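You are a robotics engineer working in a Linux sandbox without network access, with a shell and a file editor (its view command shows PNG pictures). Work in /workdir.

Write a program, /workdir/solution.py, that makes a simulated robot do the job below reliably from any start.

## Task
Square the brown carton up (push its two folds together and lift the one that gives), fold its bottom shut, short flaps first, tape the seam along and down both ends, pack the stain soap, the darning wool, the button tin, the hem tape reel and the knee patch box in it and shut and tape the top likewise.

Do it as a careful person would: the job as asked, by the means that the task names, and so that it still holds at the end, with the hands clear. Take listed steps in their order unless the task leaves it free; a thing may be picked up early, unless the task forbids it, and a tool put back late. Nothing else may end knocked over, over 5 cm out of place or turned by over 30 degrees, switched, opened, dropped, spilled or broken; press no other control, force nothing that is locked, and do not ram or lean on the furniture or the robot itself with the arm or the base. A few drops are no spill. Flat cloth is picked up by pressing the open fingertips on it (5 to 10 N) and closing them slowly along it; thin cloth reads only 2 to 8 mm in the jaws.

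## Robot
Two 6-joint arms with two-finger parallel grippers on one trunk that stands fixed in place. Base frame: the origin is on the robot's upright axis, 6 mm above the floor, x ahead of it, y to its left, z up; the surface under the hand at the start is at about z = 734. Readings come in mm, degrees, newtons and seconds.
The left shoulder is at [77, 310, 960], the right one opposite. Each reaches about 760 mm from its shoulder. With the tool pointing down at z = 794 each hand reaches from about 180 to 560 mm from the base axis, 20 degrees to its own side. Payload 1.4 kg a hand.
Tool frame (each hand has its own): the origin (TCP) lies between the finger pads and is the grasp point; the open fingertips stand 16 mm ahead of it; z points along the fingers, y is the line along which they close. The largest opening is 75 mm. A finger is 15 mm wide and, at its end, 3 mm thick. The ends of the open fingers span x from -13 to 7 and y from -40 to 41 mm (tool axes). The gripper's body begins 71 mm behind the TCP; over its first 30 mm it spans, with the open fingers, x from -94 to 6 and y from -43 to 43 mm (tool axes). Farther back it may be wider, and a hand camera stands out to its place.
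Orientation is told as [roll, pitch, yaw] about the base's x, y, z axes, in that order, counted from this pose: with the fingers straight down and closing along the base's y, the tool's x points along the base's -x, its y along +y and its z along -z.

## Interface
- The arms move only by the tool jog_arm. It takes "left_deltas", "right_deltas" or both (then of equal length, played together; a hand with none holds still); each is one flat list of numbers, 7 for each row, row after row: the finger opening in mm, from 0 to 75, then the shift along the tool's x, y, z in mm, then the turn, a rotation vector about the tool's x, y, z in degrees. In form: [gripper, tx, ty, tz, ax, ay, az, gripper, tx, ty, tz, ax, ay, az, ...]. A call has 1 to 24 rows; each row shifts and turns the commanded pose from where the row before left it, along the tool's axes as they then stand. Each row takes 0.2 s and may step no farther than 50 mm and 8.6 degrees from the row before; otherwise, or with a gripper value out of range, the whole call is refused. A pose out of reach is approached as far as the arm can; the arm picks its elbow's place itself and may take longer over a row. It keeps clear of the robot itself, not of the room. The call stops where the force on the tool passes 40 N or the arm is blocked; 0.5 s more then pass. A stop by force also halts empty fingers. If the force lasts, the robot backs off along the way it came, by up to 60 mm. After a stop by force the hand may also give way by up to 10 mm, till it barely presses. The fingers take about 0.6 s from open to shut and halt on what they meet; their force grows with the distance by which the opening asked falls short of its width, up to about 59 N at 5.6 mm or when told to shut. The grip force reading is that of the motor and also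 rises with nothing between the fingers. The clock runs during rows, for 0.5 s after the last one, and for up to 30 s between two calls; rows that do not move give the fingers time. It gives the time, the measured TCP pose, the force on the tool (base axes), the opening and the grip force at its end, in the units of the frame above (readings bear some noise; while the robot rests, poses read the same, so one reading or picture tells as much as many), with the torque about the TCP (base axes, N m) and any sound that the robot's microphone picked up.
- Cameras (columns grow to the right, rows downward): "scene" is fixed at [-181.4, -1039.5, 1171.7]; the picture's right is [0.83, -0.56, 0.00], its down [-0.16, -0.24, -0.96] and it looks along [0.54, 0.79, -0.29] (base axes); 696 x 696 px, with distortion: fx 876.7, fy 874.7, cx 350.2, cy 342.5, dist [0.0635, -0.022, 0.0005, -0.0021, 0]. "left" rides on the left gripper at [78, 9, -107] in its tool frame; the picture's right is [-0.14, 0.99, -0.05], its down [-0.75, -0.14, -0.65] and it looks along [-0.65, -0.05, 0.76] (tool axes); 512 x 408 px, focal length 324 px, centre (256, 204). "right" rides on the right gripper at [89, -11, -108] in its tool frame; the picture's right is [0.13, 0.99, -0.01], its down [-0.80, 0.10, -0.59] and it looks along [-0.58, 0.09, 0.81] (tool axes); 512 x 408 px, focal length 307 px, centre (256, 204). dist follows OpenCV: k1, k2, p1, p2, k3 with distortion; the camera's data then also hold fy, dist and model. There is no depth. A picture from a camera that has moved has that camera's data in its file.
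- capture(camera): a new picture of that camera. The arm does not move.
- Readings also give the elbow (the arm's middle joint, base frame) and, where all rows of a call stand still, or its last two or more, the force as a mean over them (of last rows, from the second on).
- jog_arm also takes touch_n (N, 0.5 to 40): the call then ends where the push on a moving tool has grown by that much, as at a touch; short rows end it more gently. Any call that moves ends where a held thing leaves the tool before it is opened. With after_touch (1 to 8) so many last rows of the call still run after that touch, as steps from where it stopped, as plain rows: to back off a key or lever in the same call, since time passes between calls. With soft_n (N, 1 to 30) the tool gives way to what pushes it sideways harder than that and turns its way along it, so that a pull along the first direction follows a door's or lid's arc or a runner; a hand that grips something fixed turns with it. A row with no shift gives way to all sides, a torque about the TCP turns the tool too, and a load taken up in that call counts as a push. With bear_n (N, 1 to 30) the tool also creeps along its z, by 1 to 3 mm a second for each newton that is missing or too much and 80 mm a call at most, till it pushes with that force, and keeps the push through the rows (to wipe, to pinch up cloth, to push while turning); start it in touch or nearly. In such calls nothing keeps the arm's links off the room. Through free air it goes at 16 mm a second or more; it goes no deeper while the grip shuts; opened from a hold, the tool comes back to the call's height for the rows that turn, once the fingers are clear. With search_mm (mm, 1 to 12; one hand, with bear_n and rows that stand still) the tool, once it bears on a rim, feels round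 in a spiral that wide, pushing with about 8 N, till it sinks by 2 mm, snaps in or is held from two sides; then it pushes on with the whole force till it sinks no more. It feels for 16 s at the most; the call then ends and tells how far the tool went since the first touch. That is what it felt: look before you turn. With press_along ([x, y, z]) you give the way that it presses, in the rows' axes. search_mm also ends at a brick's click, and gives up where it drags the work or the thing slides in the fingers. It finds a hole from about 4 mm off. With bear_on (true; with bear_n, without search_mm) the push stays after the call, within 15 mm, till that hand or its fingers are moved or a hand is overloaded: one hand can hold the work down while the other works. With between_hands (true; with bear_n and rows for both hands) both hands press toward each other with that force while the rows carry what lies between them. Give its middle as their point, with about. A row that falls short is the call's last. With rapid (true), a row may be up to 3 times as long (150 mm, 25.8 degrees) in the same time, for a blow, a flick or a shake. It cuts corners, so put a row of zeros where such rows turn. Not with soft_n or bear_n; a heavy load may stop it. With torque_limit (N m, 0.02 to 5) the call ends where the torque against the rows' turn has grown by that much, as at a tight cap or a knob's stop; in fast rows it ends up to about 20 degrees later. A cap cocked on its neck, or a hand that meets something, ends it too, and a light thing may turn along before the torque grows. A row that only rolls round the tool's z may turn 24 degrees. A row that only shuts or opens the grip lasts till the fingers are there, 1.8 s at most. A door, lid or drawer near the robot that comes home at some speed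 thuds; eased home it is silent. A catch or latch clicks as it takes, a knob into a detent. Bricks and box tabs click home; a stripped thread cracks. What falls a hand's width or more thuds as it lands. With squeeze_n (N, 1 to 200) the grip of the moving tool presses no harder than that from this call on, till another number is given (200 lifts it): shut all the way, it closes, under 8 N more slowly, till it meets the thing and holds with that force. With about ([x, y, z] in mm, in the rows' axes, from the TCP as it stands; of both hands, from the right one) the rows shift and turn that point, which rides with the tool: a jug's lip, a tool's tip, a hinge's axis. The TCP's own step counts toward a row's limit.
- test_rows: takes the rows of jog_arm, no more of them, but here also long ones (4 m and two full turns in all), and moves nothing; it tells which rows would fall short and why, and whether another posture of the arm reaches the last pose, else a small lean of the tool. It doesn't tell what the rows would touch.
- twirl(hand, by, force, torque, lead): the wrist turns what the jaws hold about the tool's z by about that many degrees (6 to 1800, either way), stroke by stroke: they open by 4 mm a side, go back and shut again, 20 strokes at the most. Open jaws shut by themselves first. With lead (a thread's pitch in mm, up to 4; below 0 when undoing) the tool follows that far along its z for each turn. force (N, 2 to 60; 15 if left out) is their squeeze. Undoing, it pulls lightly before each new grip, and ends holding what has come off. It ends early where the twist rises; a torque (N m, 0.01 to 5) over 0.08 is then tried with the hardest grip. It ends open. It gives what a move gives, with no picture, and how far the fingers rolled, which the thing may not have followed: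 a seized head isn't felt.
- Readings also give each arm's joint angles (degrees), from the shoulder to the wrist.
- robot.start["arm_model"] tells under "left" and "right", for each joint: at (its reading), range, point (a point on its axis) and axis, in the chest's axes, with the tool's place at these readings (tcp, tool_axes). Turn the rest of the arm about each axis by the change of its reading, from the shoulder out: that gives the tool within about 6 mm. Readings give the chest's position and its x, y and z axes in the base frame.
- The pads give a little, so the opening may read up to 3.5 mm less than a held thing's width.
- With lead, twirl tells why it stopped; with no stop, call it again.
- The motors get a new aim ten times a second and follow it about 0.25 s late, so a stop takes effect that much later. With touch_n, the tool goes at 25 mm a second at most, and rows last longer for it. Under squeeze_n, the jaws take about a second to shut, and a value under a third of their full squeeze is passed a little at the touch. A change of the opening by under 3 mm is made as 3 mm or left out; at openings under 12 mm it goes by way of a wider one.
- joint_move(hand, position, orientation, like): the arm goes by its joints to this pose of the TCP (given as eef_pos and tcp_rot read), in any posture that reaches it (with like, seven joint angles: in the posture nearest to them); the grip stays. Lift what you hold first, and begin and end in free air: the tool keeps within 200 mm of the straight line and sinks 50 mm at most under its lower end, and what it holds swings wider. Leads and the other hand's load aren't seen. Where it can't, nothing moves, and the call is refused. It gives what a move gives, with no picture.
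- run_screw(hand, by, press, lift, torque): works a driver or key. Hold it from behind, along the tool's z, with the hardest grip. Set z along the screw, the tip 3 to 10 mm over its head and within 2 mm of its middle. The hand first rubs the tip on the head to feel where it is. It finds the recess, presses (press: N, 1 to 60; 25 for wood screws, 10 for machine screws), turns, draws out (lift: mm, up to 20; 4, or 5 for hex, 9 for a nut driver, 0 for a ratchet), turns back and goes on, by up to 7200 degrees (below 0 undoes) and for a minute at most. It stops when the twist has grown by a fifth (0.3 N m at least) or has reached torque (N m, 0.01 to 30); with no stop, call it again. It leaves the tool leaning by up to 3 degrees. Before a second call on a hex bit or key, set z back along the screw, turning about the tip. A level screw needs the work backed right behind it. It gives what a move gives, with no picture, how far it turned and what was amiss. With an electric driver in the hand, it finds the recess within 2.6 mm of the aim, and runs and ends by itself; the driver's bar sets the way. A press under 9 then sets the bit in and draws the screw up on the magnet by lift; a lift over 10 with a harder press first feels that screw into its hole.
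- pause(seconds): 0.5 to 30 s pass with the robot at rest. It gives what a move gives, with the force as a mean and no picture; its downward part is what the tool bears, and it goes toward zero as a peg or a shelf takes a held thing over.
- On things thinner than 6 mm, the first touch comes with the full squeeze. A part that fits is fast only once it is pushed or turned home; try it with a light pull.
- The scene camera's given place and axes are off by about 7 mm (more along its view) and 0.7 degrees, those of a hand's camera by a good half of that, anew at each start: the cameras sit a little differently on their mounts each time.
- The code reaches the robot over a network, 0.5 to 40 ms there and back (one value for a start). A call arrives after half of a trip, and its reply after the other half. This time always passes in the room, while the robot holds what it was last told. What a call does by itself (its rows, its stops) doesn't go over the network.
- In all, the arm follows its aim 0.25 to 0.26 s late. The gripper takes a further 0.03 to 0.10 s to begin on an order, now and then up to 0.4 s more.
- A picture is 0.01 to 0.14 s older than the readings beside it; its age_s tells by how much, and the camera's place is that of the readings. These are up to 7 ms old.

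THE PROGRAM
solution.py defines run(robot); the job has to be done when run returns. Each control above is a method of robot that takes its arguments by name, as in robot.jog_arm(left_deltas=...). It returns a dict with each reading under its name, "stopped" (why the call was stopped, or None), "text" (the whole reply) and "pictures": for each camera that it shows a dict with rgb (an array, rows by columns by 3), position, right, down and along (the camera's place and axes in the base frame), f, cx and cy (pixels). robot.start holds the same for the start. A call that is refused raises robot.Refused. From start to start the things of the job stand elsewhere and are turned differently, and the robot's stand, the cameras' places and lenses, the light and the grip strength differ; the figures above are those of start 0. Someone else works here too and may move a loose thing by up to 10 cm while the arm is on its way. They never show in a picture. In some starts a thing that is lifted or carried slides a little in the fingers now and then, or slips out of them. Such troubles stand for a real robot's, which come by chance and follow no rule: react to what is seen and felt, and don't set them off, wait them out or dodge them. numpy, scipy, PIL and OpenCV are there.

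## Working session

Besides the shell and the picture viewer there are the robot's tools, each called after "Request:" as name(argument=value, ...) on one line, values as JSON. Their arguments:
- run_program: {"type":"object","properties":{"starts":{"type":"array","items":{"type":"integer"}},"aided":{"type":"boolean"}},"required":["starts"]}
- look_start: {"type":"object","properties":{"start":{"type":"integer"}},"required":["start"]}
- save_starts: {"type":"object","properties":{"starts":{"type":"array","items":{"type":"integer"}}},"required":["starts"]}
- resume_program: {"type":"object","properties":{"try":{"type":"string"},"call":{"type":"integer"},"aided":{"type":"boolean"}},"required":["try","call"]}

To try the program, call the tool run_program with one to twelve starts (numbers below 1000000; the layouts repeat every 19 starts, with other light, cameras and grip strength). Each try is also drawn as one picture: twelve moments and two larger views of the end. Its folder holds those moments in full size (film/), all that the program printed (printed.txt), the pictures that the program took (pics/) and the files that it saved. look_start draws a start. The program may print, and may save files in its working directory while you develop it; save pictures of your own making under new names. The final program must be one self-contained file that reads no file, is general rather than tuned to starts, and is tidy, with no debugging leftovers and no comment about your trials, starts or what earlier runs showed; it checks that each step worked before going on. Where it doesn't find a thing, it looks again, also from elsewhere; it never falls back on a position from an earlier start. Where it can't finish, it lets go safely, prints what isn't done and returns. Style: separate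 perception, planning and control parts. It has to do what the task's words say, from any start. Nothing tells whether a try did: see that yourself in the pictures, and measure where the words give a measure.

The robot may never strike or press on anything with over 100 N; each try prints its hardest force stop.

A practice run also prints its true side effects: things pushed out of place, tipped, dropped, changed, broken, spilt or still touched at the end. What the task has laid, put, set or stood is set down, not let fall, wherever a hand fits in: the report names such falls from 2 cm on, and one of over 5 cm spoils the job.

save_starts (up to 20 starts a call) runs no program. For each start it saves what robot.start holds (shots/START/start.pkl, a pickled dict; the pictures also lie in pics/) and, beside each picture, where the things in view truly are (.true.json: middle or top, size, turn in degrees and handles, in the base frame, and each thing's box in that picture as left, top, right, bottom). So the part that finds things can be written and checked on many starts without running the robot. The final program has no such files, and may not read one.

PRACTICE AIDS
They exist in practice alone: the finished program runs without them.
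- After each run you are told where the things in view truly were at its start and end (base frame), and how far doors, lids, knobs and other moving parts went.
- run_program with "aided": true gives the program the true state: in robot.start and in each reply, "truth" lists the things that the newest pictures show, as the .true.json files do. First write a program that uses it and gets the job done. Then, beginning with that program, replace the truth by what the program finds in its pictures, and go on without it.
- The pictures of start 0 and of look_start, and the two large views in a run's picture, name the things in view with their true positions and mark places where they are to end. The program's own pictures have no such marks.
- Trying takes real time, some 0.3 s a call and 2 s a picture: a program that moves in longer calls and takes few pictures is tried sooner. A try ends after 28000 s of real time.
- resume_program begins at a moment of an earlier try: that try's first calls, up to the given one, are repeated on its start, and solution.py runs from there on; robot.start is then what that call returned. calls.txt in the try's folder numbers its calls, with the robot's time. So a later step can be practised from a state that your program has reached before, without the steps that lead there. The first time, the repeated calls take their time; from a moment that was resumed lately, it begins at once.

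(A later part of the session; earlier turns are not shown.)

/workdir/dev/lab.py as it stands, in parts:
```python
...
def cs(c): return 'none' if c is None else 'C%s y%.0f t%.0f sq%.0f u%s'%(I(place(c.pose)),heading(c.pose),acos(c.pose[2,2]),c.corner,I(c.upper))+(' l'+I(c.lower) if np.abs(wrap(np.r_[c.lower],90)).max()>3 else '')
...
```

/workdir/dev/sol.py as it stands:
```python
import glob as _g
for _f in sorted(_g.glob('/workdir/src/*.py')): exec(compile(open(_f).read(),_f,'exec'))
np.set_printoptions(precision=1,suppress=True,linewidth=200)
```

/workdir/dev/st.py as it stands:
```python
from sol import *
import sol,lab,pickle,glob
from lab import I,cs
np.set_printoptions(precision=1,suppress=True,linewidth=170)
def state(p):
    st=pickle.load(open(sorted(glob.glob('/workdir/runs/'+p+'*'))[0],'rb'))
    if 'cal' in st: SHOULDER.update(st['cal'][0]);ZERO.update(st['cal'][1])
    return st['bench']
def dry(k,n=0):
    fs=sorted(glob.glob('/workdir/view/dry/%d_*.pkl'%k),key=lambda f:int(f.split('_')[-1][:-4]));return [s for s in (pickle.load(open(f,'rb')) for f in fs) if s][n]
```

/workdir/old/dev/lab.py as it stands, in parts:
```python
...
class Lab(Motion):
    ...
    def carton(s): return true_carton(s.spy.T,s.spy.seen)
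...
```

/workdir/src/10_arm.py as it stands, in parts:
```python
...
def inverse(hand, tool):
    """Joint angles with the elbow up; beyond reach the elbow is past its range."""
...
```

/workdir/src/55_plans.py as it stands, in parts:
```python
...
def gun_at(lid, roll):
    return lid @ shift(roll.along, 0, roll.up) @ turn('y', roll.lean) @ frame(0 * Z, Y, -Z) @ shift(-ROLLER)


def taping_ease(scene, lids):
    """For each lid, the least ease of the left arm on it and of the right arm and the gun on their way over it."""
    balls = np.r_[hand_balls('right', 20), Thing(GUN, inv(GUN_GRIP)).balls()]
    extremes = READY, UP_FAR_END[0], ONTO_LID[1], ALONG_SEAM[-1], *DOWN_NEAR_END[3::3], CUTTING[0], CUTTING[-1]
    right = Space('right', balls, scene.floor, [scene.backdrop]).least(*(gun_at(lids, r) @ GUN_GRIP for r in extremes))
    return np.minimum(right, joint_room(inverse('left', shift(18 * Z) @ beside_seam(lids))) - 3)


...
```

Request:
run_program(starts=[101,69,70,72,73,93,75,79], aided=true)

```text
start 101: the program ran to its end; ended at 725 s after 332 calls; force stops 0; side effects: none; picture: runs/075_start101/film.png
truly, at the start (base frame, mm): brown carton middle [488.0, -57.0, 735.0], turned -84.0 degrees; stain soap middle [485.0, 163.0, 753.0], turned 95.0 degrees; brown carton inside top [443.0, -62.0, 812.0], turned -84.0 degrees; darning wool middle [353.0, 201.0, 759.0], turned 70.0 degrees; button tin middle [368.0, 126.0, 753.0], turned 10.0 degrees; hem tape reel middle [458.0, 237.0, 753.0], turned -122.0 degrees; knee patch box middle [535.0, 250.0, 750.0], turned -31.0 degrees; brown carton front bottom flap middle [399.0, -67.0, 735.0], turned to 0.0 degrees (shut 90.0, open 0.0); brown carton left bottom flap middle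 [400.0, -31.0, 742.0], turned to 0.0 degrees (shut 90.0, open 0.0); brown carton back bottom flap middle [415.0, -216.0, 744.0], turned to 0.0 degrees (shut 90.0, open 0.0); brown carton right bottom flap middle [422.0, -250.0, 738.0], turned to -0.0 degrees (shut 90.0, open 0.0); brown carton left wall middle [484.0, -23.0, 742.0], turned to 2.0 degrees (shut 90.0, open 0.0); brown carton back wall middle [503.0, -207.0, 744.0], turned to 178.0 degrees (shut 90.0, open 0.0); goods board middle [459.0, 196.0, 736.0], turned -65.0 degrees; brown carton right wall middle [507.0, -242.0, 738.0], turned to 2.0 degrees (shut 90.0, open 0.0); brown carton left top flap middle [568.0, -14.0, 742.0], turned to 0.0 degrees (shut 90.0, open 0.0)
truly, at the end (base frame, mm): brown carton middle [442.0, -30.0, 860.0], turned -177.0 degrees; brown carton back bottom flap middle [442.0, -154.0, 934.0], turned to 53.2 degrees (shut 90.0, open 0.0); brown carton right bottom flap middle [369.0, -113.0, 906.0], turned to 91.1 degrees (shut 90.0, open 0.0); brown carton back wall middle [444.0, -184.0, 860.0], turned to 92.6 degrees (shut 90.0, open 0.0); brown carton right wall middle [331.0, -114.0, 860.0], turned to 87.4 degrees (shut 90.0, open 0.0); brown carton front bottom flap middle [443.0, -61.0, 934.0], turned to 52.6 degrees (shut 90.0, open 0.0); brown carton back top flap middle [444.0, -184.0, 771.0], turned to 0.9 degrees (shut 90.0, open 0.0); goods board middle [459.0, 196.0, 736.0], turned -65.0 degrees; brown carton left bottom flap middle [516.0, -102.0, 905.0], turned to 92.0 degrees (shut 90.0, open 0.0); brown carton right top flap middle [331.0, -113.0, 775.0], turned to -0.0 degrees (shut 90.0, open 0.0); red tape gun middle [561.0, -442.0, 762.0], turned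 9.0 degrees
truly, parts that move: brown carton front bottom flap turns from 90 (shut) to 0 (open) degrees: 0 at the start, -2.1 to 90.4 on the way, 52.6 at the end; brown carton left bottom flap turns from 90 (shut) to 0 (open) degrees: 0 at the start, 0 to 154.3 on the way, 92 at the end; brown carton back bottom flap turns from 90 (shut) to 0 (open) degrees: 0 at the start, -11.6 to 90.3 on the way, 53.2 at the end; brown carton right bottom flap turns from 90 (shut) to 0 (open) degrees: -0 at the start, -0 to 152.2 on the way, 91.1 at the end; brown carton left wall turns from 90 (shut) to 0 (open) degrees: 2 at the start, 2 to 135 on the way, 87.4 at the end; brown carton back wall turns from 90 (shut) to 0 (open) degrees: 178 at the start, 45 to 178 on the way, 92.6 at the end; brown carton right wall turns from 90 (shut) to 0 (open) degrees: 2 at the start, 2 to 135 on the way, 87.4 at the end; brown carton left top flap turns from 90 (shut) to 0 (open) degrees: 0 at the start, 0 to 1 on the way, 1 at the end
287 Setback: the long flaps do not lie flat.
304 Setback: the long flaps do not lie flat.
321 Setback: the long flaps do not lie flat.
329 Not done: tape the bottom, turn the carton over, pack the goods, fold the top shut, tape the top (the tape does not hold).

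start 69: the program ran to its end; ended at 1770 s after 851 calls; force stops 0; side effects: none; picture: runs/075_start69/film.png
truly, at the start (base frame, mm): brown carton middle [501.0, -103.0, 736.0], turned -72.0 degrees; stain soap middle [471.0, 104.0, 754.0], turned 63.0 degrees; brown carton inside top [458.0, -116.0, 813.0], turned -72.0 degrees; darning wool middle [544.0, 156.0, 760.0], turned -100.0 degrees; button tin middle [365.0, 136.0, 754.0], turned 44.0 degrees; hem tape reel middle [462.0, 220.0, 754.0], turned -154.0 degrees; knee patch box middle [366.0, 221.0, 751.0], turned -150.0 degrees; goods board middle [460.0, 156.0, 737.0], turned -99.0 degrees; brown carton left bottom flap middle [409.0, -95.0, 743.0], turned to 0.0 degrees (shut 90.0, open 0.0); brown carton front bottom flap middle [416.0, -130.0, 736.0], turned to 0.0 degrees (shut 90.0, open 0.0); brown carton left wall middle [490.0, -69.0, 743.0], turned to 2.0 degrees (shut 90.0, open 0.0); brown carton left top flap middle [571.0, -43.0, 743.0], turned to 0.0 degrees (shut 90.0, open 0.0); brown carton back bottom flap middle [462.0, -272.0, 745.0], turned to 0.0 degrees (shut 90.0, open 0.0); brown carton front top flap middle [585.0, -75.0, 736.0], turned to 0.0 degrees (shut 90.0, open 0.0); brown carton right bottom flap middle [476.0, -305.0, 739.0], turned to -0.0 degrees (shut 90.0, open 0.0); brown carton back wall middle [547.0, -245.0, 745.0], turned to 178.0 degrees (shut 90.0, open 0.0)
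truly, at the end (base frame, mm): brown carton middle [488.0, -108.0, 787.0], turned 1.0 degrees; brown carton left top flap middle [418.0, -184.0, 834.0], turned to 90.0 degrees (shut 90.0, open 0.0); brown carton back top flap middle [496.0, -224.0, 837.0], turned to 90.3 degrees (shut 90.0, open 0.0); brown carton left wall middle [380.0, -186.0, 787.0], turned to 87.5 degrees (shut 90.0, open 0.0); brown carton back wall middle [496.0, -262.0, 787.0], turned to 92.5 degrees (shut 90.0, open 0.0); brown carton front top flap middle [489.0, -146.0, 837.0], turned to 90.3 degrees (shut 90.0, open 0.0); goods board middle [459.0, 162.0, 737.0], turned -97.0 degrees; red tape gun middle [501.0, -544.0, 763.0], turned 17.0 degrees; brown carton back bottom flap middle [496.0, -224.0, 736.0], turned to 90.0 degrees (shut 90.0, open 0.0)
truly, parts that move: brown carton left bottom flap turns from 90 (shut) to 0 (open) degrees: 0 at the start, -2 to 153.6 on the way, 89.7 at the end; brown carton front bottom flap turns from 90 (shut) to 0 (open) degrees: 0 at the start, -2.8 to 90.4 on the way, 90 at the end; brown carton left wall turns from 90 (shut) to 0 (open) degrees: 2 at the start, 2 to 135 on the way, 87.5 at the end; brown carton left top flap turns from 90 (shut) to 0 (open) degrees: 0 at the start, 0 to 146.4 on the way, 90 at the end; brown carton back bottom flap turns from 90 (shut) to 0 (open) degrees: 0 at the start, -17 to 90.4 on the way, 90 at the end; brown carton front top flap turns from 90 (shut) to 0 (open) degrees: 0 at the start, -2 to 90.4 on the way, 90.3 at the end; brown carton right bottom flap turns from 90 (shut) to 0 (open) degrees: -0 at the start, -0 to 152.5 on the way, 89.7 at the end; brown carton back wall turns from 90 (shut) to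 0 (open) degrees: 178 at the start, 45 to 178 on the way, 92.5 at the end
132 Setback: a move was cut short (out of reach).
849 The carton is packed and sealed.

start 70: the program ran to its end; ended at 1863 s after 867 calls; force stops 0; side effects: none; picture: runs/075_start70/film.png
truly, at the start (base frame, mm): stain soap middle [518.0, 117.0, 761.0], turned 118.0 degrees; brown carton inside top [458.0, -154.0, 820.0], turned -72.0 degrees; darning wool middle [416.0, 173.0, 767.0], turned -49.0 degrees; button tin middle [398.0, 89.0, 761.0], turned 53.0 degrees; hem tape reel middle [505.0, 210.0, 761.0], turned -48.0 degrees; knee patch box middle [599.0, 148.0, 758.0], turned 113.0 degrees; brown carton left bottom flap middle [409.0, -132.0, 750.0], turned to 0.0 degrees (shut 90.0, open 0.0); brown carton front bottom flap middle [416.0, -167.0, 743.0], turned to 0.0 degrees (shut 90.0, open 0.0); brown carton left wall middle [490.0, -107.0, 750.0], turned to 2.0 degrees (shut 90.0, open 0.0); brown carton back bottom flap middle [462.0, -310.0, 752.0], turned to 0.0 degrees (shut 90.0, open 0.0); brown carton left top flap middle [571.0, -81.0, 750.0], turned to 0.0 degrees (shut 90.0, open 0.0); brown carton right bottom flap middle [476.0, -342.0, 746.0], turned to -0.0 degrees (shut 90.0, open 0.0); brown carton back wall middle [546.0, -283.0, 752.0], turned to 178.0 degrees (shut 90.0, open 0.0); brown carton front top flap middle [585.0, -113.0, 743.0], turned to 0.0 degrees (shut 90.0, open 0.0); brown carton back top flap middle [631.0, -256.0, 752.0], turned to 0.0 degrees (shut 90.0, open 0.0); goods board middle [512.0, 144.0, 744.0], turned -86.0 degrees
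truly, at the end (base frame, mm): brown carton middle [483.0, -119.0, 794.0], turned -2.0 degrees; brown carton left top flap middle [410.0, -192.0, 840.0], turned to 90.0 degrees (shut 90.0, open 0.0); brown carton back top flap middle [486.0, -234.0, 844.0], turned to 90.3 degrees (shut 90.0, open 0.0); brown carton left wall middle [372.0, -193.0, 794.0], turned to 87.4 degrees (shut 90.0, open 0.0); brown carton back wall middle [485.0, -273.0, 794.0], turned to 92.6 degrees (shut 90.0, open 0.0); brown carton front top flap middle [481.0, -157.0, 844.0], turned to 90.3 degrees (shut 90.0, open 0.0); brown carton back bottom flap middle [486.0, -235.0, 743.0], turned to 90.0 degrees (shut 90.0, open 0.0); red tape gun middle [520.0, -527.0, 770.0], turned 7.0 degrees; goods board middle [512.0, 144.0, 744.0], turned -86.0 degrees
truly, parts that move: brown carton left bottom flap turns from 90 (shut) to 0 (open) degrees: 0 at the start, -1.4 to 152.3 on the way, 89.7 at the end; brown carton front bottom flap turns from 90 (shut) to 0 (open) degrees: 0 at the start, -2.3 to 90.4 on the way, 90 at the end; brown carton left wall turns from 90 (shut) to 0 (open) degrees: 2 at the start, 2 to 135 on the way, 87.4 at the end; brown carton back bottom flap turns from 90 (shut) to 0 (open) degrees: 0 at the start, -11.3 to 90.4 on the way, 90 at the end; brown carton left top flap turns from 90 (shut) to 0 (open) degrees: 0 at the start, -1.5 to 146.4 on the way, 90 at the end; brown carton right bottom flap turns from 90 (shut) to 0 (open) degrees: -0 at the start, -0 to 151.1 on the way, 89.7 at the end; brown carton back wall turns from 90 (shut) to 0 (open) degrees: 178 at the start, 45 to 178 on the way, 92.6 at the end; brown carton front top flap turns from 90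 (shut) to 0 (open) degrees: 0 at the start, -1.6 to 90.3 on the way, 90.3 at the end
136 Setback: a move was cut short (out of reach).
865 The carton is packed and sealed.

start 72: the program ran to its end; ended at 780 s after 348 calls; force stops 0; side effects: none; picture: runs/075_start72/film.png
truly, at the start (base frame, mm): brown carton middle [484.0, -26.0, 735.0], turned -86.0 degrees; stain soap middle [343.0, 260.0, 754.0], turned 78.0 degrees; brown carton inside top [440.0, -29.0, 812.0], turned -86.0 degrees; darning wool middle [426.0, 162.0, 760.0], turned -152.0 degrees; button tin middle [346.0, 158.0, 753.0], turned -164.0 degrees; hem tape reel middle [425.0, 247.0, 754.0], turned 105.0 degrees; knee patch box middle [516.0, 197.0, 751.0], turned -19.0 degrees; goods board middle [433.0, 205.0, 737.0], turned -84.0 degrees; brown carton front bottom flap middle [396.0, -33.0, 735.0], turned to 0.0 degrees (shut 90.0, open 0.0); brown carton left bottom flap middle [397.0, 3.0, 742.0], turned to 0.0 degrees (shut 90.0, open 0.0); brown carton back bottom flap middle [407.0, -182.0, 744.0], turned to 0.0 degrees (shut 90.0, open 0.0); brown carton right bottom flap middle [414.0, -217.0, 738.0], turned to -0.0 degrees (shut 90.0, open 0.0); brown carton left wall middle [481.0, 9.0, 742.0], turned to 2.0 degrees (shut 90.0, open 0.0); brown carton back wall middle [496.0, -175.0, 744.0], turned to 178.0 degrees (shut 90.0, open 0.0); brown carton right wall middle [498.0, -211.0, 738.0], turned to 2.0 degrees (shut 90.0, open 0.0); brown carton left top flap middle [566.0, 16.0, 742.0], turned to 0.0 degrees (shut 90.0, open 0.0)
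truly, at the end (base frame, mm): brown carton middle [440.0, -40.0, 860.0], turned 172.0 degrees; stain soap middle [343.0, 260.0, 754.0], turned 78.0 degrees; darning wool middle [426.0, 162.0, 760.0], turned -152.0 degrees; button tin middle [346.0, 158.0, 753.0], turned -164.0 degrees; hem tape reel middle [425.0, 247.0, 754.0], turned 105.0 degrees; brown carton back bottom flap middle [417.0, -161.0, 934.0], turned to 53.1 degrees (shut 90.0, open 0.0); brown carton back wall middle [413.0, -191.0, 860.0], turned to 92.6 degrees (shut 90.0, open 0.0); brown carton right bottom flap middle [353.0, -107.0, 906.0], turned to 90.6 degrees (shut 90.0, open 0.0); brown carton right wall middle [315.0, -101.0, 860.0], turned to 87.4 degrees (shut 90.0, open 0.0); goods board middle [433.0, 205.0, 737.0], turned -84.0 degrees; brown carton front bottom flap middle [436.0, -70.0, 934.0], turned to 53.2 degrees (shut 90.0, open 0.0); brown carton left bottom flap middle [500.0, -124.0, 905.0], turned to 92.2 degrees (shut 90.0, open 0.0); brown carton back top flap middle [413.0, -190.0, 771.0], turned to 0.9 degrees (shut 90.0, open 0.0); red tape gun middle [543.0, -467.0, 763.0], turned 2.0 degrees; brown carton right top flap middle [315.0, -100.0, 775.0], turned to -0.0 degrees (shut 90.0, open 0.0); brown carton left wall middle [537.0, -130.0, 860.0], turned to 87.4 degrees (shut 90.0, open 0.0)
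truly, parts that move: brown carton front bottom flap turns from 90 (shut) to 0 (open) degrees: 0 at the start, -4.8 to 90.4 on the way, 53.2 at the end; brown carton left bottom flap turns from 90 (shut) to 0 (open) degrees: 0 at the start, 0 to 154 on the way, 92.2 at the end; brown carton back bottom flap turns from 90 (shut) to 0 (open) degrees: 0 at the start, -9 to 90.3 on the way, 53.1 at the end; brown carton right bottom flap turns from 90 (shut) to 0 (open) degrees: -0 at the start, -0.1 to 151 on the way, 90.6 at the end; brown carton left wall turns from 90 (shut) to 0 (open) degrees: 2 at the start, 2 to 135 on the way, 87.4 at the end; brown carton back wall turns from 90 (shut) to 0 (open) degrees: 178 at the start, 45 to 178 on the way, 92.6 at the end; brown carton right wall turns from 90 (shut) to 0 (open) degrees: 2 at the start, 2 to 135 on the way, 87.4 at the end; brown carton left top flap turns from 90 (shut) to 0 (open) degrees: 0 at the start, 0 to 0.5 on the way, 0.5 at the end
285 Setback: the long flaps do not lie flat.
310 Setback: the long flaps do not lie flat.
337 Setback: the long flaps do not lie flat.
345 Not done: tape the bottom, turn the carton over, pack the goods, fold the top shut, tape the top (the tape does not hold).

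start 73: the program ran to its end; ended at 1788 s after 827 calls; force stops 0; side effects: none; picture: runs/075_start73/film.png
truly, at the start (base frame, mm): brown carton middle [509.0, -170.0, 732.0], turned -62.0 degrees; stain soap middle [485.0, 70.0, 750.0], turned -114.0 degrees; brown carton inside top [470.0, -192.0, 809.0], turned -62.0 degrees; darning wool middle [406.0, 144.0, 756.0], turned -109.0 degrees; button tin middle [380.0, 80.0, 750.0], turned 62.0 degrees; hem tape reel middle [519.0, 144.0, 750.0], turned 68.0 degrees; knee patch box middle [599.0, 106.0, 747.0], turned 24.0 degrees; brown carton left bottom flap middle [417.0, -180.0, 739.0], turned to 0.0 degrees (shut 90.0, open 0.0); brown carton front bottom flap middle [431.0, -213.0, 732.0], turned to 0.0 degrees (shut 90.0, open 0.0); brown carton left wall middle [492.0, -139.0, 739.0], turned to 2.0 degrees (shut 90.0, open 0.0); brown carton back bottom flap middle [502.0, -344.0, 741.0], turned to 0.0 degrees (shut 90.0, open 0.0); brown carton left top flap middle [567.0, -99.0, 739.0], turned to 0.0 degrees (shut 90.0, open 0.0); brown carton front top flap middle [587.0, -128.0, 732.0], turned to 0.0 degrees (shut 90.0, open 0.0); brown carton right bottom flap middle [522.0, -373.0, 735.0], turned to -0.0 degrees (shut 90.0, open 0.0); brown carton back wall middle [580.0, -302.0, 741.0], turned to 178.0 degrees (shut 90.0, open 0.0); goods board middle [496.0, 116.0, 733.0], turned -90.0 degrees
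truly, at the end (base frame, mm): brown carton middle [499.0, -113.0, 783.0], turned -2.0 degrees; brown carton left top flap middle [425.0, -186.0, 829.0], turned to 90.1 degrees (shut 90.0, open 0.0); brown carton back top flap middle [501.0, -229.0, 833.0], turned to 90.3 degrees (shut 90.0, open 0.0); brown carton left wall middle [387.0, -187.0, 783.0], turned to 87.6 degrees (shut 90.0, open 0.0); brown carton back wall middle [500.0, -267.0, 783.0], turned to 92.4 degrees (shut 90.0, open 0.0); red tape gun middle [451.0, -539.0, 759.0], turned -28.0 degrees; brown carton front top flap middle [497.0, -151.0, 833.0], turned to 90.3 degrees (shut 90.0, open 0.0); brown carton back bottom flap middle [501.0, -229.0, 732.0], turned to 90.0 degrees (shut 90.0, open 0.0)
truly, parts that move: brown carton left bottom flap turns from 90 (shut) to 0 (open) degrees: 0 at the start, -0.8 to 154.7 on the way, 89.7 at the end; brown carton front bottom flap turns from 90 (shut) to 0 (open) degrees: 0 at the start, -1.6 to 90.4 on the way, 90 at the end; brown carton left wall turns from 90 (shut) to 0 (open) degrees: 2 at the start, 2 to 135 on the way, 87.6 at the end; brown carton back bottom flap turns from 90 (shut) to 0 (open) degrees: 0 at the start, -9.8 to 90.4 on the way, 90 at the end; brown carton left top flap turns from 90 (shut) to 0 (open) degrees: 0 at the start, 0 to 146.3 on the way, 90.1 at the end; brown carton front top flap turns from 90 (shut) to 0 (open) degrees: 0 at the start, -1.4 to 90.4 on the way, 90.3 at the end; brown carton right bottom flap turns from 90 (shut) to 0 (open) degrees: -0 at the start, -0 to 152.2 on the way, 89.7 at the end; brown carton back wall turns from 90 (shut) to 0 (open) degrees: 178 at the start, 45 to 178 on the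 way, 92.4 at the end
526 Setback: the hem tape reel may have moved.
825 The carton is packed and sealed.

start 93: the program ran to its end; ended at 864 s after 394 calls; force stops 0; side effects: none; picture: runs/075_start93/film.png
truly, at the start (base frame, mm): stain soap middle [552.0, 25.0, 750.0], turned 116.0 degrees; brown carton inside top [416.0, -274.0, 809.0], turned -82.0 degrees; darning wool middle [460.0, -3.0, 756.0], turned 54.0 degrees; button tin middle [363.0, 1.0, 750.0], turned -107.0 degrees; hem tape reel middle [461.0, 111.0, 750.0], turned 20.0 degrees; knee patch box middle [378.0, 88.0, 747.0], turned -180.0 degrees; brown carton front bottom flap middle [372.0, -280.0, 732.0], turned to 0.0 degrees (shut 90.0, open 0.0); brown carton left bottom flap middle [372.0, -245.0, 738.0], turned to 0.0 degrees (shut 90.0, open 0.0); brown carton left wall middle [456.0, -234.0, 738.0], turned to 2.0 degrees (shut 90.0, open 0.0); brown carton back bottom flap middle [392.0, -429.0, 741.0], turned to 0.0 degrees (shut 90.0, open 0.0); brown carton back wall middle [480.0, -417.0, 741.0], turned to 178.0 degrees (shut 90.0, open 0.0); brown carton right bottom flap middle [401.0, -463.0, 735.0], turned to -0.0 degrees (shut 90.0, open 0.0); brown carton left top flap middle [540.0, -222.0, 738.0], turned to 0.0 degrees (shut 90.0, open 0.0); brown carton front top flap middle [548.0, -257.0, 732.0], turned to 0.0 degrees (shut 90.0, open 0.0); brown carton right wall middle [485.0, -452.0, 735.0], turned to 2.0 degrees (shut 90.0, open 0.0); brown carton back top flap middle [568.0, -405.0, 741.0], turned to 0.0 degrees (shut 90.0, open 0.0)
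truly, at the end (base frame, mm): brown carton middle [495.0, -239.0, 857.0], turned -145.0 degrees; stain soap middle [552.0, 25.0, 750.0], turned 116.0 degrees; brown carton inside top [539.0, -302.0, 901.0], turned -145.0 degrees; darning wool middle [460.0, -3.0, 756.0], turned 54.0 degrees; button tin middle [363.0, 1.0, 750.0], turned -107.0 degrees; hem tape reel middle [461.0, 111.0, 750.0], turned 20.0 degrees; knee patch box middle [378.0, 88.0, 747.0], turned -180.0 degrees; brown carton right bottom flap middle [477.0, -347.0, 903.0], turned to 90.2 degrees (shut 90.0, open 0.0); brown carton right wall middle [445.0, -368.0, 857.0], turned to 87.4 degrees (shut 90.0, open 0.0); brown carton front bottom flap middle [513.0, -264.0, 930.0], turned to 53.3 degrees (shut 90.0, open 0.0); brown carton back bottom flap middle [561.0, -343.0, 930.0], turned to 53.1 degrees (shut 90.0, open 0.0); brown carton right top flap middle [445.0, -368.0, 772.0], turned to -0.0 degrees (shut 90.0, open 0.0); brown carton back wall middle [578.0, -368.0, 857.0], turned to 92.6 degrees (shut 90.0, open 0.0); brown carton left bottom flap middle [596.0, -260.0, 903.0], turned to 91.4 degrees (shut 90.0, open 0.0); brown carton front top flap middle [496.0, -239.0, 768.0], turned to 0.4 degrees (shut 90.0, open 0.0); red tape gun middle [396.0, -627.0, 759.0], turned -25.0 degrees
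truly, parts that move: brown carton front bottom flap turns from 90 (shut) to 0 (open) degrees: 0 at the start, -1.7 to 90.4 on the way, 53.3 at the end; brown carton left bottom flap turns from 90 (shut) to 0 (open) degrees: 0 at the start, -1 to 153.2 on the way, 91.4 at the end; brown carton left wall turns from 90 (shut) to 0 (open) degrees: 2 at the start, 2 to 135 on the way, 87.4 at the end; brown carton back bottom flap turns from 90 (shut) to 0 (open) degrees: 0 at the start, -10.4 to 90.3 on the way, 53.1 at the end; brown carton back wall turns from 90 (shut) to 0 (open) degrees: 178 at the start, 45 to 178 on the way, 92.6 at the end; brown carton right bottom flap turns from 90 (shut) to 0 (open) degrees: -0 at the start, -0.1 to 151 on the way, 90.2 at the end; brown carton left top flap turns from 90 (shut) to 0 (open) degrees: 0 at the start, 0 to 0 on the way, 0 at the end; brown carton front top flap turns from 90 (shut) to 0 (open) degrees: 0 at the start, -0.3 to 1.8 on the way, 0.4 at the end
325 Setback: the right arm cannot reach.
377 Setback: things keep moving.
386 Setback: no posture was found to hold the long flaps down.
390 Not done: tape the bottom, turn the carton over, pack the goods, fold the top shut, tape the top (the tape does not hold).

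start 75: the program ran to its end; ended at 1299 s after 601 calls; force stops 0; side effects: none; picture: runs/075_start75/film.png
truly, at the start (base frame, mm): stain soap middle [422.0, 54.0, 760.0], turned -92.0 degrees; brown carton inside top [391.0, -277.0, 818.0], turned -91.0 degrees; darning wool middle [478.0, -37.0, 766.0], turned -136.0 degrees; button tin middle [393.0, -18.0, 759.0], turned 170.0 degrees; hem tape reel middle [502.0, 55.0, 760.0], turned 165.0 degrees; knee patch box middle [588.0, -9.0, 757.0], turned 116.0 degrees; brown carton front bottom flap middle [347.0, -277.0, 741.0], turned to 0.0 degrees (shut 90.0, open 0.0); brown carton left bottom flap middle [351.0, -242.0, 748.0], turned to 0.0 degrees (shut 90.0, open 0.0); brown carton back bottom flap middle [345.0, -427.0, 751.0], turned to 0.0 degrees (shut 90.0, open 0.0); brown carton left wall middle [436.0, -243.0, 748.0], turned to 2.0 degrees (shut 90.0, open 0.0); brown carton right bottom flap middle [349.0, -462.0, 744.0], turned to -0.0 degrees (shut 90.0, open 0.0); brown carton back wall middle [434.0, -428.0, 751.0], turned to 178.0 degrees (shut 90.0, open 0.0); brown carton right wall middle [434.0, -463.0, 744.0], turned to 2.0 degrees (shut 90.0, open 0.0); brown carton left top flap middle [521.0, -244.0, 748.0], turned to 0.0 degrees (shut 90.0, open 0.0); brown carton front top flap middle [525.0, -279.0, 741.0], turned to 0.0 degrees (shut 90.0, open 0.0); brown carton back top flap middle [523.0, -429.0, 751.0], turned to 0.0 degrees (shut 90.0, open 0.0)
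truly, at the end (base frame, mm): brown carton middle [377.0, -272.0, 792.0], turned 92.0 degrees; stain soap middle [495.0, -234.0, 760.0], turned 10.0 degrees; darning wool middle [439.0, -281.0, 765.0], turned -169.0 degrees; button tin middle [390.0, -11.0, 759.0], turned 170.0 degrees; hem tape reel middle [503.0, 57.0, 760.0], turned 165.0 degrees; knee patch box middle [588.0, -8.0, 757.0], turned 115.0 degrees; brown carton front top flap middle [377.0, -272.0, 881.0], turned to -1.2 degrees (shut 90.0, open 0.0); brown carton left top flap middle [457.0, -380.0, 877.0], turned to -1.5 degrees (shut 90.0, open 0.0); brown carton left wall middle [457.0, -379.0, 792.0], turned to 87.5 degrees (shut 90.0, open 0.0); brown carton back top flap middle [532.0, -261.0, 881.0], turned to -1.4 degrees (shut 90.0, open 0.0); brown carton right top flap middle [450.0, -154.0, 877.0], turned to -0.9 degrees (shut 90.0, open 0.0); brown carton left bottom flap middle [455.0, -341.0, 745.0], turned to 89.7 degrees (shut 90.0, open 0.0); brown carton front bottom flap middle [415.0, -271.0, 741.0], turned to 90.0 degrees (shut 90.0, open 0.0); brown carton back wall middle [531.0, -261.0, 792.0], turned to 92.5 degrees (shut 90.0, open 0.0); red tape gun middle [323.0, -661.0, 769.0], turned -6.0 degrees; brown carton right wall middle [451.0, -155.0, 792.0], turned to 87.5 degrees (shut 90.0, open 0.0)
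truly, parts that move: brown carton front bottom flap turns from 90 (shut) to 0 (open) degrees: 0 at the start, -3.1 to 90.4 on the way, 90 at the end; brown carton left bottom flap turns from 90 (shut) to 0 (open) degrees: 0 at the start, -1.2 to 154.8 on the way, 89.7 at the end; brown carton back bottom flap turns from 90 (shut) to 0 (open) degrees: 0 at the start, -19.5 to 90.4 on the way, 90 at the end; brown carton left wall turns from 90 (shut) to 0 (open) degrees: 2 at the start, 2 to 135 on the way, 87.5 at the end; brown carton right bottom flap turns from 90 (shut) to 0 (open) degrees: -0 at the start, -0.1 to 153.8 on the way, 89.7 at the end; brown carton back wall turns from 90 (shut) to 0 (open) degrees: 178 at the start, 45 to 178 on the way, 92.5 at the end; brown carton right wall turns from 90 (shut) to 0 (open) degrees: 2 at the start, 2 to 135 on the way, 87.5 at the end; brown carton left top flap turns from 90 (shut) to 0 (open) degrees: 0 at the start, -2.1 to 0 on the way, -1.5 at the end
506 Setback: the carton may have moved.
517 Setback: the button tin met something on its way down.
526 Setback: the button tin met something on its way down.
535 Setback: the button tin met something on its way down.
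543 Setback: the button tin met something on its way down.
551 Setback: the carton may have moved.
562 Setback: the button tin met something on its way down.
572 Setback: the button tin met something on its way down.
580 Setback: the button tin met something on its way down.
588 Setback: the button tin met something on its way down.
588 Not done: pack the goods, fold the top shut, tape the top (the button tin is not in the carton).

start 79: the program ran to its end; ended at 1844 s after 868 calls; force stops 0; side effects: none; picture: runs/075_start79/film.png
truly, at the start (base frame, mm): stain soap middle [578.0, 30.0, 760.0], turned 43.0 degrees; brown carton inside top [375.0, -216.0, 819.0], turned -99.0 degrees; darning wool middle [480.0, -8.0, 766.0], turned 47.0 degrees; button tin middle [387.0, -15.0, 760.0], turned -169.0 degrees; hem tape reel middle [507.0, 75.0, 760.0], turned 131.0 degrees; knee patch box middle [390.0, 68.0, 757.0], turned -131.0 degrees; brown carton back bottom flap middle [307.0, -356.0, 751.0], turned to 0.0 degrees (shut 90.0, open 0.0); brown carton front bottom flap middle [332.0, -209.0, 742.0], turned to 0.0 degrees (shut 90.0, open 0.0); brown carton left bottom flap middle [341.0, -175.0, 748.0], turned to 0.0 degrees (shut 90.0, open 0.0); brown carton right bottom flap middle [305.0, -392.0, 745.0], turned to -0.0 degrees (shut 90.0, open 0.0); brown carton back wall middle [395.0, -371.0, 751.0], turned to 178.0 degrees (shut 90.0, open 0.0); brown carton left wall middle [425.0, -188.0, 748.0], turned to 2.0 degrees (shut 90.0, open 0.0); brown carton right wall middle [389.0, -406.0, 745.0], turned to 2.0 degrees (shut 90.0, open 0.0); brown carton back top flap middle [483.0, -385.0, 751.0], turned to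 0.0 degrees (shut 90.0, open 0.0); brown carton front top flap middle [507.0, -237.0, 742.0], turned to 0.0 degrees (shut 90.0, open 0.0); brown carton left top flap middle [509.0, -202.0, 748.0], turned to 0.0 degrees (shut 90.0, open 0.0)
truly, at the end (base frame, mm): brown carton middle [558.0, -167.0, 793.0], turned -7.0 degrees; brown carton left top flap middle [479.0, -233.0, 840.0], turned to 88.7 degrees (shut 90.0, open 0.0); brown carton back top flap middle [549.0, -292.0, 869.0], turned to 48.4 degrees (shut 90.0, open 0.0); brown carton left wall middle [441.0, -230.0, 793.0], turned to 87.5 degrees (shut 90.0, open 0.0); brown carton back wall middle [546.0, -320.0, 793.0], turned to 92.5 degrees (shut 90.0, open 0.0); brown carton front top flap middle [554.0, -196.0, 868.0], turned to 49.1 degrees (shut 90.0, open 0.0); red tape gun middle [365.0, -638.0, 769.0], turned 1.0 degrees; brown carton right top flap middle [625.0, -254.0, 839.0], turned to 90.5 degrees (shut 90.0, open 0.0)
truly, parts that move: brown carton back bottom flap turns from 90 (shut) to 0 (open) degrees: 0 at the start, -18.7 to 90.4 on the way, 90 at the end; brown carton front bottom flap turns from 90 (shut) to 0 (open) degrees: 0 at the start, -4.1 to 90.4 on the way, 90 at the end; brown carton left bottom flap turns from 90 (shut) to 0 (open) degrees: 0 at the start, -1.9 to 151.9 on the way, 89.7 at the end; brown carton right bottom flap turns from 90 (shut) to 0 (open) degrees: -0 at the start, -0 to 150.8 on the way, 89.7 at the end; brown carton back wall turns from 90 (shut) to 0 (open) degrees: 178 at the start, 45 to 178 on the way, 92.5 at the end; brown carton left wall turns from 90 (shut) to 0 (open) degrees: 2 at the start, 2 to 135 on the way, 87.5 at the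 end; brown carton right wall turns from 90 (shut) to 0 (open) degrees: 2 at the start, 2 to 135 on the way, 87.5 at the end; brown carton back top flap turns from 90 (shut) to 0 (open) degrees: 0 at the start, -2.5 to 90.2 on the way, 48.4 at the end
738 Setback: a move was cut short (stopped in row 8 (right hand): the held thing left the tool; the commanded pose is now the measured one).
842 Setback: the tape was not heard to part.
861 Setback: a move was cut short (stopped in row 3 (left hand): the arm was blocked (hand on something outside); the commanded pose is now the measured one).
865 Not done: tape the top (the tape does not hold).
```

```bash
cd /workdir; cat > dev/g <<'E'
#!/bin/bash
# dev/g run start from to [pattern]  compact
/workdir/dev/seg $1 $2 $3 $4 260 | grep -E "${5:-.}" | sed -E 's/ t0 / /; s/ sq(8[5-9]|9[0-5]) / /; s/_the_?//; s/ \([0-9.]+s\)//; s/ sim [0-9]+ real [0-9]+//' | cut -c1-${6:-160}
E
chmod +x dev/g; dev/g 075 101 278 288; echo; for s in 69 70 72 73 93 75 79; do grep "hold_the:7[6-9]" runs/075_start$s/log.txt | grep -v ":77"| sed -E 's/C\[.*u\[/u[/' | tail -1; done; echo; dev/g 075 93 296 390 | grep -v "^      true [TF]" | grep -v "go:4"
```

```text
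278 go:44 C[461 -133 860] y-174 u[91 52 92 53] L[314 82 1085] m[-5 7 -6] F[-1 1 0] g75
280 == find_carton C[460 -133 855] y-174 t1 u[90 53 91 52] 
      true C[461 -133 860] y-174 u[91 52 92 53]
MARK 280 step
MARK 280 tapeseam
281 park:47 C[460 -133 860] y-174 u[91 52 92 53] R[292 -405 1063] m[1 -1 3] F[0 0 1] g75
282 go:44 L[462 -133 972] m[0 -1 1] F[-1 0 0] g67
284 == stillre True 
      true True
285 hold:78 C[460 -133 860] y-174 u[91 53 92 55] L[463 -134 955] m[-1 0 -6] F[0 0 -1] g67
286 hold:79 C[461 -131 860] y-174 u[91 90 92 90] L[465 -137 926] m[-5 4 -18] F[2 -1 -16] g21
287 hold:80 L[466 -136 928] m[-5 3 -20] F[1 -1 -22] g21
!! Setback: the long flaps do not lie flat.
288 back_off:61 C[461 -131 860] y-174 u[91 80 92 83] L[469 -140 931] m[-3 4 -4] F[0 0 -3] g21

779 hold_the:79 u[90 90 91 90] L[491 -190 847] m[-3 4 -12] F[1 -1 -15] g19
795 hold_the:79 u[90 90 90 90] L[479 -199 850] m[0 4 -6] F[0 0 -15] g19
336 hold_the:79 u[91 90 92 90] L[431 -146 925] m[-4 5 -17] F[2 -1 -17] g21
755 hold_the:79 u[90 90 91 90] L[503 -196 842] m[-6 6 -13] F[1 -1 -16] g20
293 hold_the:79 u[90 90 91 90] L[473 -172 917] m[-2 5 -13] F[2 -1 -17] g20
302 hold_the:79 u[92 90 93 90] L[457 -202 922] m[0 4 -8] F[1 -1 -16] g21
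858 hold_the:79 u[90 48 90 90] L[557 -246 850] m[-6 4 -12] F[2 -2 -17] g20

296 == find_thing [394 -624 756] y-24 
      true [397 -622 759] y-25
298 == stillre True 
299 take:7 R[352 -623 741] m[1 -2 -1] F[0 0 -1] g55
300 take:8 R[351 -623 738] m[2 -1 2] F[1 0 -1] g55
301 take:11 R[352 -625 739] m[1 0 2] F[0 0 1] g22
302 take:18 R[353 -625 740] m[0 0 5] F[-2 2 6] g22 held[3 2 1]
303 take:18 R[350 -619 746] m[3 -5 3] F[0 0 6] g22 held[2 2 1]
304 take:19 R[354 -623 821] m[-1 -2 0] F[0 0 4] g22 held[1 2 1]
307 == find_held None 
      true [594 -151 1038] y11 was [602 -154 1037] y5
308 roll_alo:63 R[611 -153 837] m[-3 -4 14] F[-1 -1 6] g22 held[-6 2 3]
309 roll_alo:63 R[603 -154 868] m[-8 -4 -17] F[-3 -2 7] g22 held[-4 1 5]
310 roll_alo:63 C[472 -165 857] y-176 u[91 90 91 90] R[602 -155 869] m[-6 -3 -18] F[-6 -1 4] g22 held[-4 2 5]
311 roll_alo:63 C[472 -163 857] y-176 u[91 90 91 90] R[601 -154 875] m[-6 -4 -15] F[-5 0 4] g22 held[-6 2 4]
312 roll_alo:63 R[605 -151 869] m[-9 -7 2] F[-3 0 3] g22 held[-7 2 2]
312 roll_alo:63 R[605 -151 869] m[-9 -7 2] F[-3 0 3] g22 held[-7 2 2]
313 back_off:61 C[464 -163 857] y-175 u[90 81 91 84] L[476 -174 924] m[-4 1 -7] F[0 0 -3] g20
  # 314 ['left hand out of reach, approached as far as the arm can: row 1 (row 1: the arm would meet the other arm; short by 5.0 mm and 1.0 degrees)']
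315 back_off:65 C[460 -162 857] y-175 u[90 66 91 62] L[466 -180 940] m[4 2 0] F[1 0 0] g20
316 back_off:65 C[457 -162 857] y-175 u[90 65 91 61] R[579 -137 1096] m[-2 1 -1] F[1 1 4] g22 held[-3 2 5]
317 == find_held [607 -155 1066] y4 
      true [604 -153 1072] y5 was [607 -155 1067] y-0
320 lay_down:25 R[347 -622 769] m[6 -2 4] F[1 0 5] g22 held[3 4 2]
321 lay_down:27 R[353 -629 740] m[0 6 -2] F[1 1 5] g22 held[3 2 2]
322 lay_down:29 R[354 -630 740] m[-1 7 -2] F[1 1 -3] g22 held[3 3 2]
323 lay_down:35 R[353 -632 741] m[0 9 -1] F[0 1 1] g22 held[4 5 1]
324 lay_down:37 R[353 -632 741] m[0 9 -1] F[0 1 1] g55
325 lay_down:38 R[350 -625 816] m[3 2 2] F[0 0 0] g55
!! Setback: the right arm cannot reach.
327 park:47 C[457 -144 857] y-173 u[90 65 91 53] L[323 327 1091] m[-7 -3 -17] F[2 -1 1] g20
331 == find_carton C[454 -146 851] y-173 t1 u[90 90 90 90] 
      true C[457 -144 857] y-173 u[90 53 91 53]
MARK 331 tapeseam
332 park:47 R[296 -407 1065] m[0 1 1] F[0 0 0] g75
335 == stillre False 
336 back_off:61 C[476 -171 857] y-171 u[90 53 91 75] L[441 -141 934] m[2 2 0] F[1 0 -1] g35
338 park:47 C[476 -171 857] y-171 u[90 53 91 53] L[323 330 1089] m[-7 -6 -15] F[2 -1 2] g35
343 == find_carton C[473 -172 851] y-171 t1 u[90 90 90 90] 
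      true C[476 -171 857] y-171 u[90 53 91 53]
345 park:47 C[476 -171 857] y-171 u[90 53 91 53] R[295 -406 1064] m[1 0 2] F[0 0 1] g75
348 == stillre False 
349 back_off:61 C[493 -198 857] y-168 u[90 53 91 78] L[461 -166 929] m[3 -2 7] F[0 0 -1] g34
351 park:47 C[494 -198 857] y-168 u[90 53 91 53] L[324 330 1090] m[-8 -6 -17] F[2 -1 2] g34
355 == find_carton C[491 -200 850] y-168 t1 u[90 89 90 90] 
      true C[493 -198 857] y-168 u[90 53 91 53]
356 park:47 C[494 -198 857] y-168 u[90 53 91 53] R[295 -405 1064] m[1 -1 2] F[0 0 0] g75
359 == stillre False 
360 back_off:61 C[505 -223 857] y-165 u[90 53 91 81] L[478 -195 926] m[3 -2 7] F[0 0 0] g35
362 park:47 C[505 -223 857] y-165 u[90 53 91 53] L[324 329 1090] m[-8 -5 -16] F[2 -1 2] g35
366 == find_carton C[504 -224 845] y-165 t1 u[90 90 90 90] 
      true C[505 -223 857] y-165 u[90 53 91 53]
367 park:47 R[295 -406 1066] m[1 0 0] F[0 0 0] g75
370 == stillre False 
371 back_off:61 C[529 -259 857] y-160 u[90 53 91 75] L[492 -228 928] m[3 4 3] F[0 1 0] g41
373 park:47 C[529 -259 857] y-160 u[90 53 91 53] L[325 330 1090] m[-9 -6 -17] F[2 -1 2] g41
377 == find_carton C[526 -261 851] y-160 t1 u[90 90 90 90] 
      true C[529 -259 857] y-160 u[90 53 91 53]
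!! Setback: things keep moving.
379 == find_carton C[526 -261 851] y-160 t1 u[90 90 90 90] 
      true C[529 -259 857] y-160 u[90 53 91 53]
MARK 379 tapeseam
382 == stillre False 
383 back_off:61 C[537 -304 857] y-145 u[90 53 91 67] L[499 -271 928] m[2 3 3] F[-5 7 3] g55
386 == find_carton C[534 -306 850] y-145 t1 u[90 90 90 90] 
      true C[537 -304 857] y-145 u[90 53 91 53]
!! Setback: no posture was found to hold the long flaps down.
390 == find_carton C[534 -307 850] y-145 t1 u[90 90 90 90] 
      true C[537 -304 857] y-145 u[90 53 91 53]
!! Not done: tape the bottom, turn the carton over, pack the goods, fold the top shut, tape the top (the tape does not hold).
```

```bash
cd /workdir; dev/g 075 75 495 536 | grep -v "^      true [TF]" | grep -v "take:"; dev/py - <<'E'
import sys; sys.path.insert(0,'/workdir/dev')
from st import *
L=np.loadtxt('/workdir/runs/075_start93/lag.txt')
for r in L[(L[:,0]>=305)&(L[:,0]<=312)]: print(r[0],r[4:10],r[4:10]+r[10:16])
b=state('075_start93/s_028');sc=b['scene'];print(cs(sc.carton),taping_ease(sc,sc.carton.lid[None]))
for r in [READY]+UP_FAR_END+ONTO_LID: print(r[:3],inverse('right',gun_at(sc.carton.lid,r)@GUN_GRIP))
E
```

```text
497 == find_held [391 -15 830] y-14 
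      true [394 -16 834] y-14 was [391 -14 831] y-14
499 go:44 R[462 -314 950] m[2 1 3] F[-1 0 2] g52 held[0 4 6]
500 == stillre False 
503 go:44 R[287 -350 995] m[1 -2 -1] F[1 -1 -3] g52 held[-3 2 2]
504 go:44 L[330 -32 1025] m[0 -1 1] F[0 0 1] g73
506 == find_carton C[430 -268 785] y-88 t1 u[0 -2 -2 -2] 
      true C[432 -266 792] y-88 u[0 -1 -1 -1]
!! Setback: the carton may have moved.
MARK 506 button tin
507 == find_held [283 -352 1001] y55 
      true [280 -351 1004] y54 was [283 -353 1002] y54
510 go:44 R[462 -305 949] m[3 -1 3] F[0 0 2] g52 held[0 2 7]
511 go:44 R[462 -306 949] m[3 -1 3] F[0 0 2] g52 held[0 3 7]
513 lay_down:25 C[432 -266 792] y-88 u[0 -2 -1 -1] R[469 -305 793] m[-4 -2 -15] F[2 0 -6] g52 held[3 1 7]
514 lay_down:27 C[432 -266 792] y-88 u[0 -9 -1 -1] R[475 -306 793] m[-9 0 -41] F[5 -1 -16] g52 held[3 4 6]
515 lay_down:29 R[474 -307 790] m[-8 0 -38] F[5 -1 -20] g52 held[4 4 9]
517 lay_down:32 C[432 -266 792] y-88 u[0 -2 -1 -1] R[465 -309 950] m[0 2 3] F[-1 0 2] g52 held[0 5 6]
!! Setback: the button tin met something on its way down.
MARK 517 button tin
518 == find_held [462 -304 956] y-87 
      true [462 -299 962] y-87 was [463 -304 956] y-87
519 go:44 R[464 -308 950] m[1 -2 2] F[0 0 1] g52 held[1 2 6]
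520 == stillre True 
521 go:44 R[464 -308 950] m[1 -2 2] F[0 0 1] g52 held[1 2 6]
522 lay_down:25 C[433 -266 792] y-88 u[-2 -2 -1 -1] R[459 -311 791] m[6 2 -15] F[3 0 -8] g52 held[4 2 6]
523 lay_down:27 C[435 -266 792] y-89 u[-2 -9 -1 -1] R[479 -309 794] m[-12 2 -43] F[8 0 -17] g52 held[2 4 5]
524 lay_down:29 R[477 -310 792] m[-10 3 -41] F[7 0 -20] g52 held[5 4 7]
526 lay_down:32 C[435 -266 792] y-89 u[-2 -1 -1 -1] R[464 -311 949] m[1 0 2] F[0 0 1] g52 held[1 3 6]
!! Setback: the button tin met something on its way down.
MARK 526 button tin
527 == find_held [462 -307 956] y-88 
      true [462 -303 962] y-88 was [461 -306 956] y-88
528 go:44 R[462 -307 953] m[2 0 -2] F[0 0 0] g52 held[0 5 5]
529 == stillre True 
530 go:44 R[461 -307 953] m[2 0 -2] F[0 0 0] g52 held[1 5 5]
531 lay_down:25 R[457 -306 790] m[7 -2 -14] F[3 -1 -7] g52 held[4 4 6]
532 lay_down:27 R[459 -306 791] m[8 0 -40] F[9 -1 -20] g52 held[3 5 4]
533 lay_down:29 R[457 -306 787] m[10 0 -36] F[9 -1 -23] g52 held[5 5 8]
535 lay_down:32 R[462 -307 950] m[1 -1 1] F[0 0 1] g52 held[1 5 6]
!! Setback: the button tin met something on its way down.
MARK 535 button tin
536 == find_held [461 -302 957] y-89 
      true [461 -298 963] y-89 was [460 -303 957] y-89
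306.0 [ -1.1  57.  -65.4  83.4  61.2  77. ] [ -0.9  57.  -65.5  82.8  66.5  77.7]
308.0 [ -1.   60.2 -60.3  77.3  61.2  77.4] [ -0.8  59.3 -60.5  76.6  64.9  77.8]
309.0 [ -1.4  52.  -51.9  75.   61.   77.8] [ -1.8  49.6 -52.8  77.4  64.9  78.1]
310.0 [ -1.2  52.  -51.8  75.7  61.1  77.9] [ -0.9  51.  -51.8  85.1  63.9  81.2]
311.0 [ -1.2  53.8 -56.4  78.8  61.4  78.1] [ -0.6  56.3 -58.8  87.5  65.3  80.7]
312.0 [ -1.1  59.  -64.8  82.5  61.8  78.6] [ -0.5  59.9 -65.5  87.5  65.2  80.6]
312.0 [ -1.1  59.  -64.8  82.5  61.8  78.6] [ -0.5  59.9 -65.5  87.5  65.2  80.6]
C[470 -166 852] y-176 t1 sq88 u[90 54 89 52] [-4.7]
(-142, -5, 24) [ -1.7  57.9 -67.7  84.3  60.7  76.7]
(-138, -51, 20) [ -1.6  59.9 -61.7  80.2  60.3  76.8]
(-125.5, -51, 19) [ -1.7  55.5 -53.6  77.7  60.2  76.6]
(-125.5, -51, 19) [ -1.7  55.5 -53.6  77.7  60.2  76.6]
(-125.5, -42, 19) [ -1.7  56.9 -58.4  81.   60.2  76.6]
(-125.5, -31, 19) [ -1.7  60.2 -67.5  86.8  60.2  76.6]
(-125.5, -20, 19) [ -1.7  63.4 -79.6  95.8  60.2  76.6]
(-125.5, -10, 21) [ -1.8  56.9 -65.6  86.4  60.4  76.5]
(-125.5, 5, 23) [ -1.9  52.4 -59.9  83.4  60.6  76.3]
(-120, 22, 26) [ -2.1  43.7 -47.2  76.6  61.   76. ]
(-108, 24, 28) [ -2.4  35.8 -33.6  69.3  61.3  75.6]
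(-103, 12, 30) [ -2.6  30.8 -22.1  61.1  61.6  75.3]
(-100, 12, 30) [ -2.6  30.  -21.   60.8  61.6  75.2]
(-85, 12, 32) [ -3.   23.9 -11.1  55.6  61.9  74.6]
(-70, 12, 34) [-3.4 18.3 -2.5 51.2 62.3 73.9]
(-70, 12, 34) [-3.4 18.3 -2.5 51.2 62.3 73.9]
```

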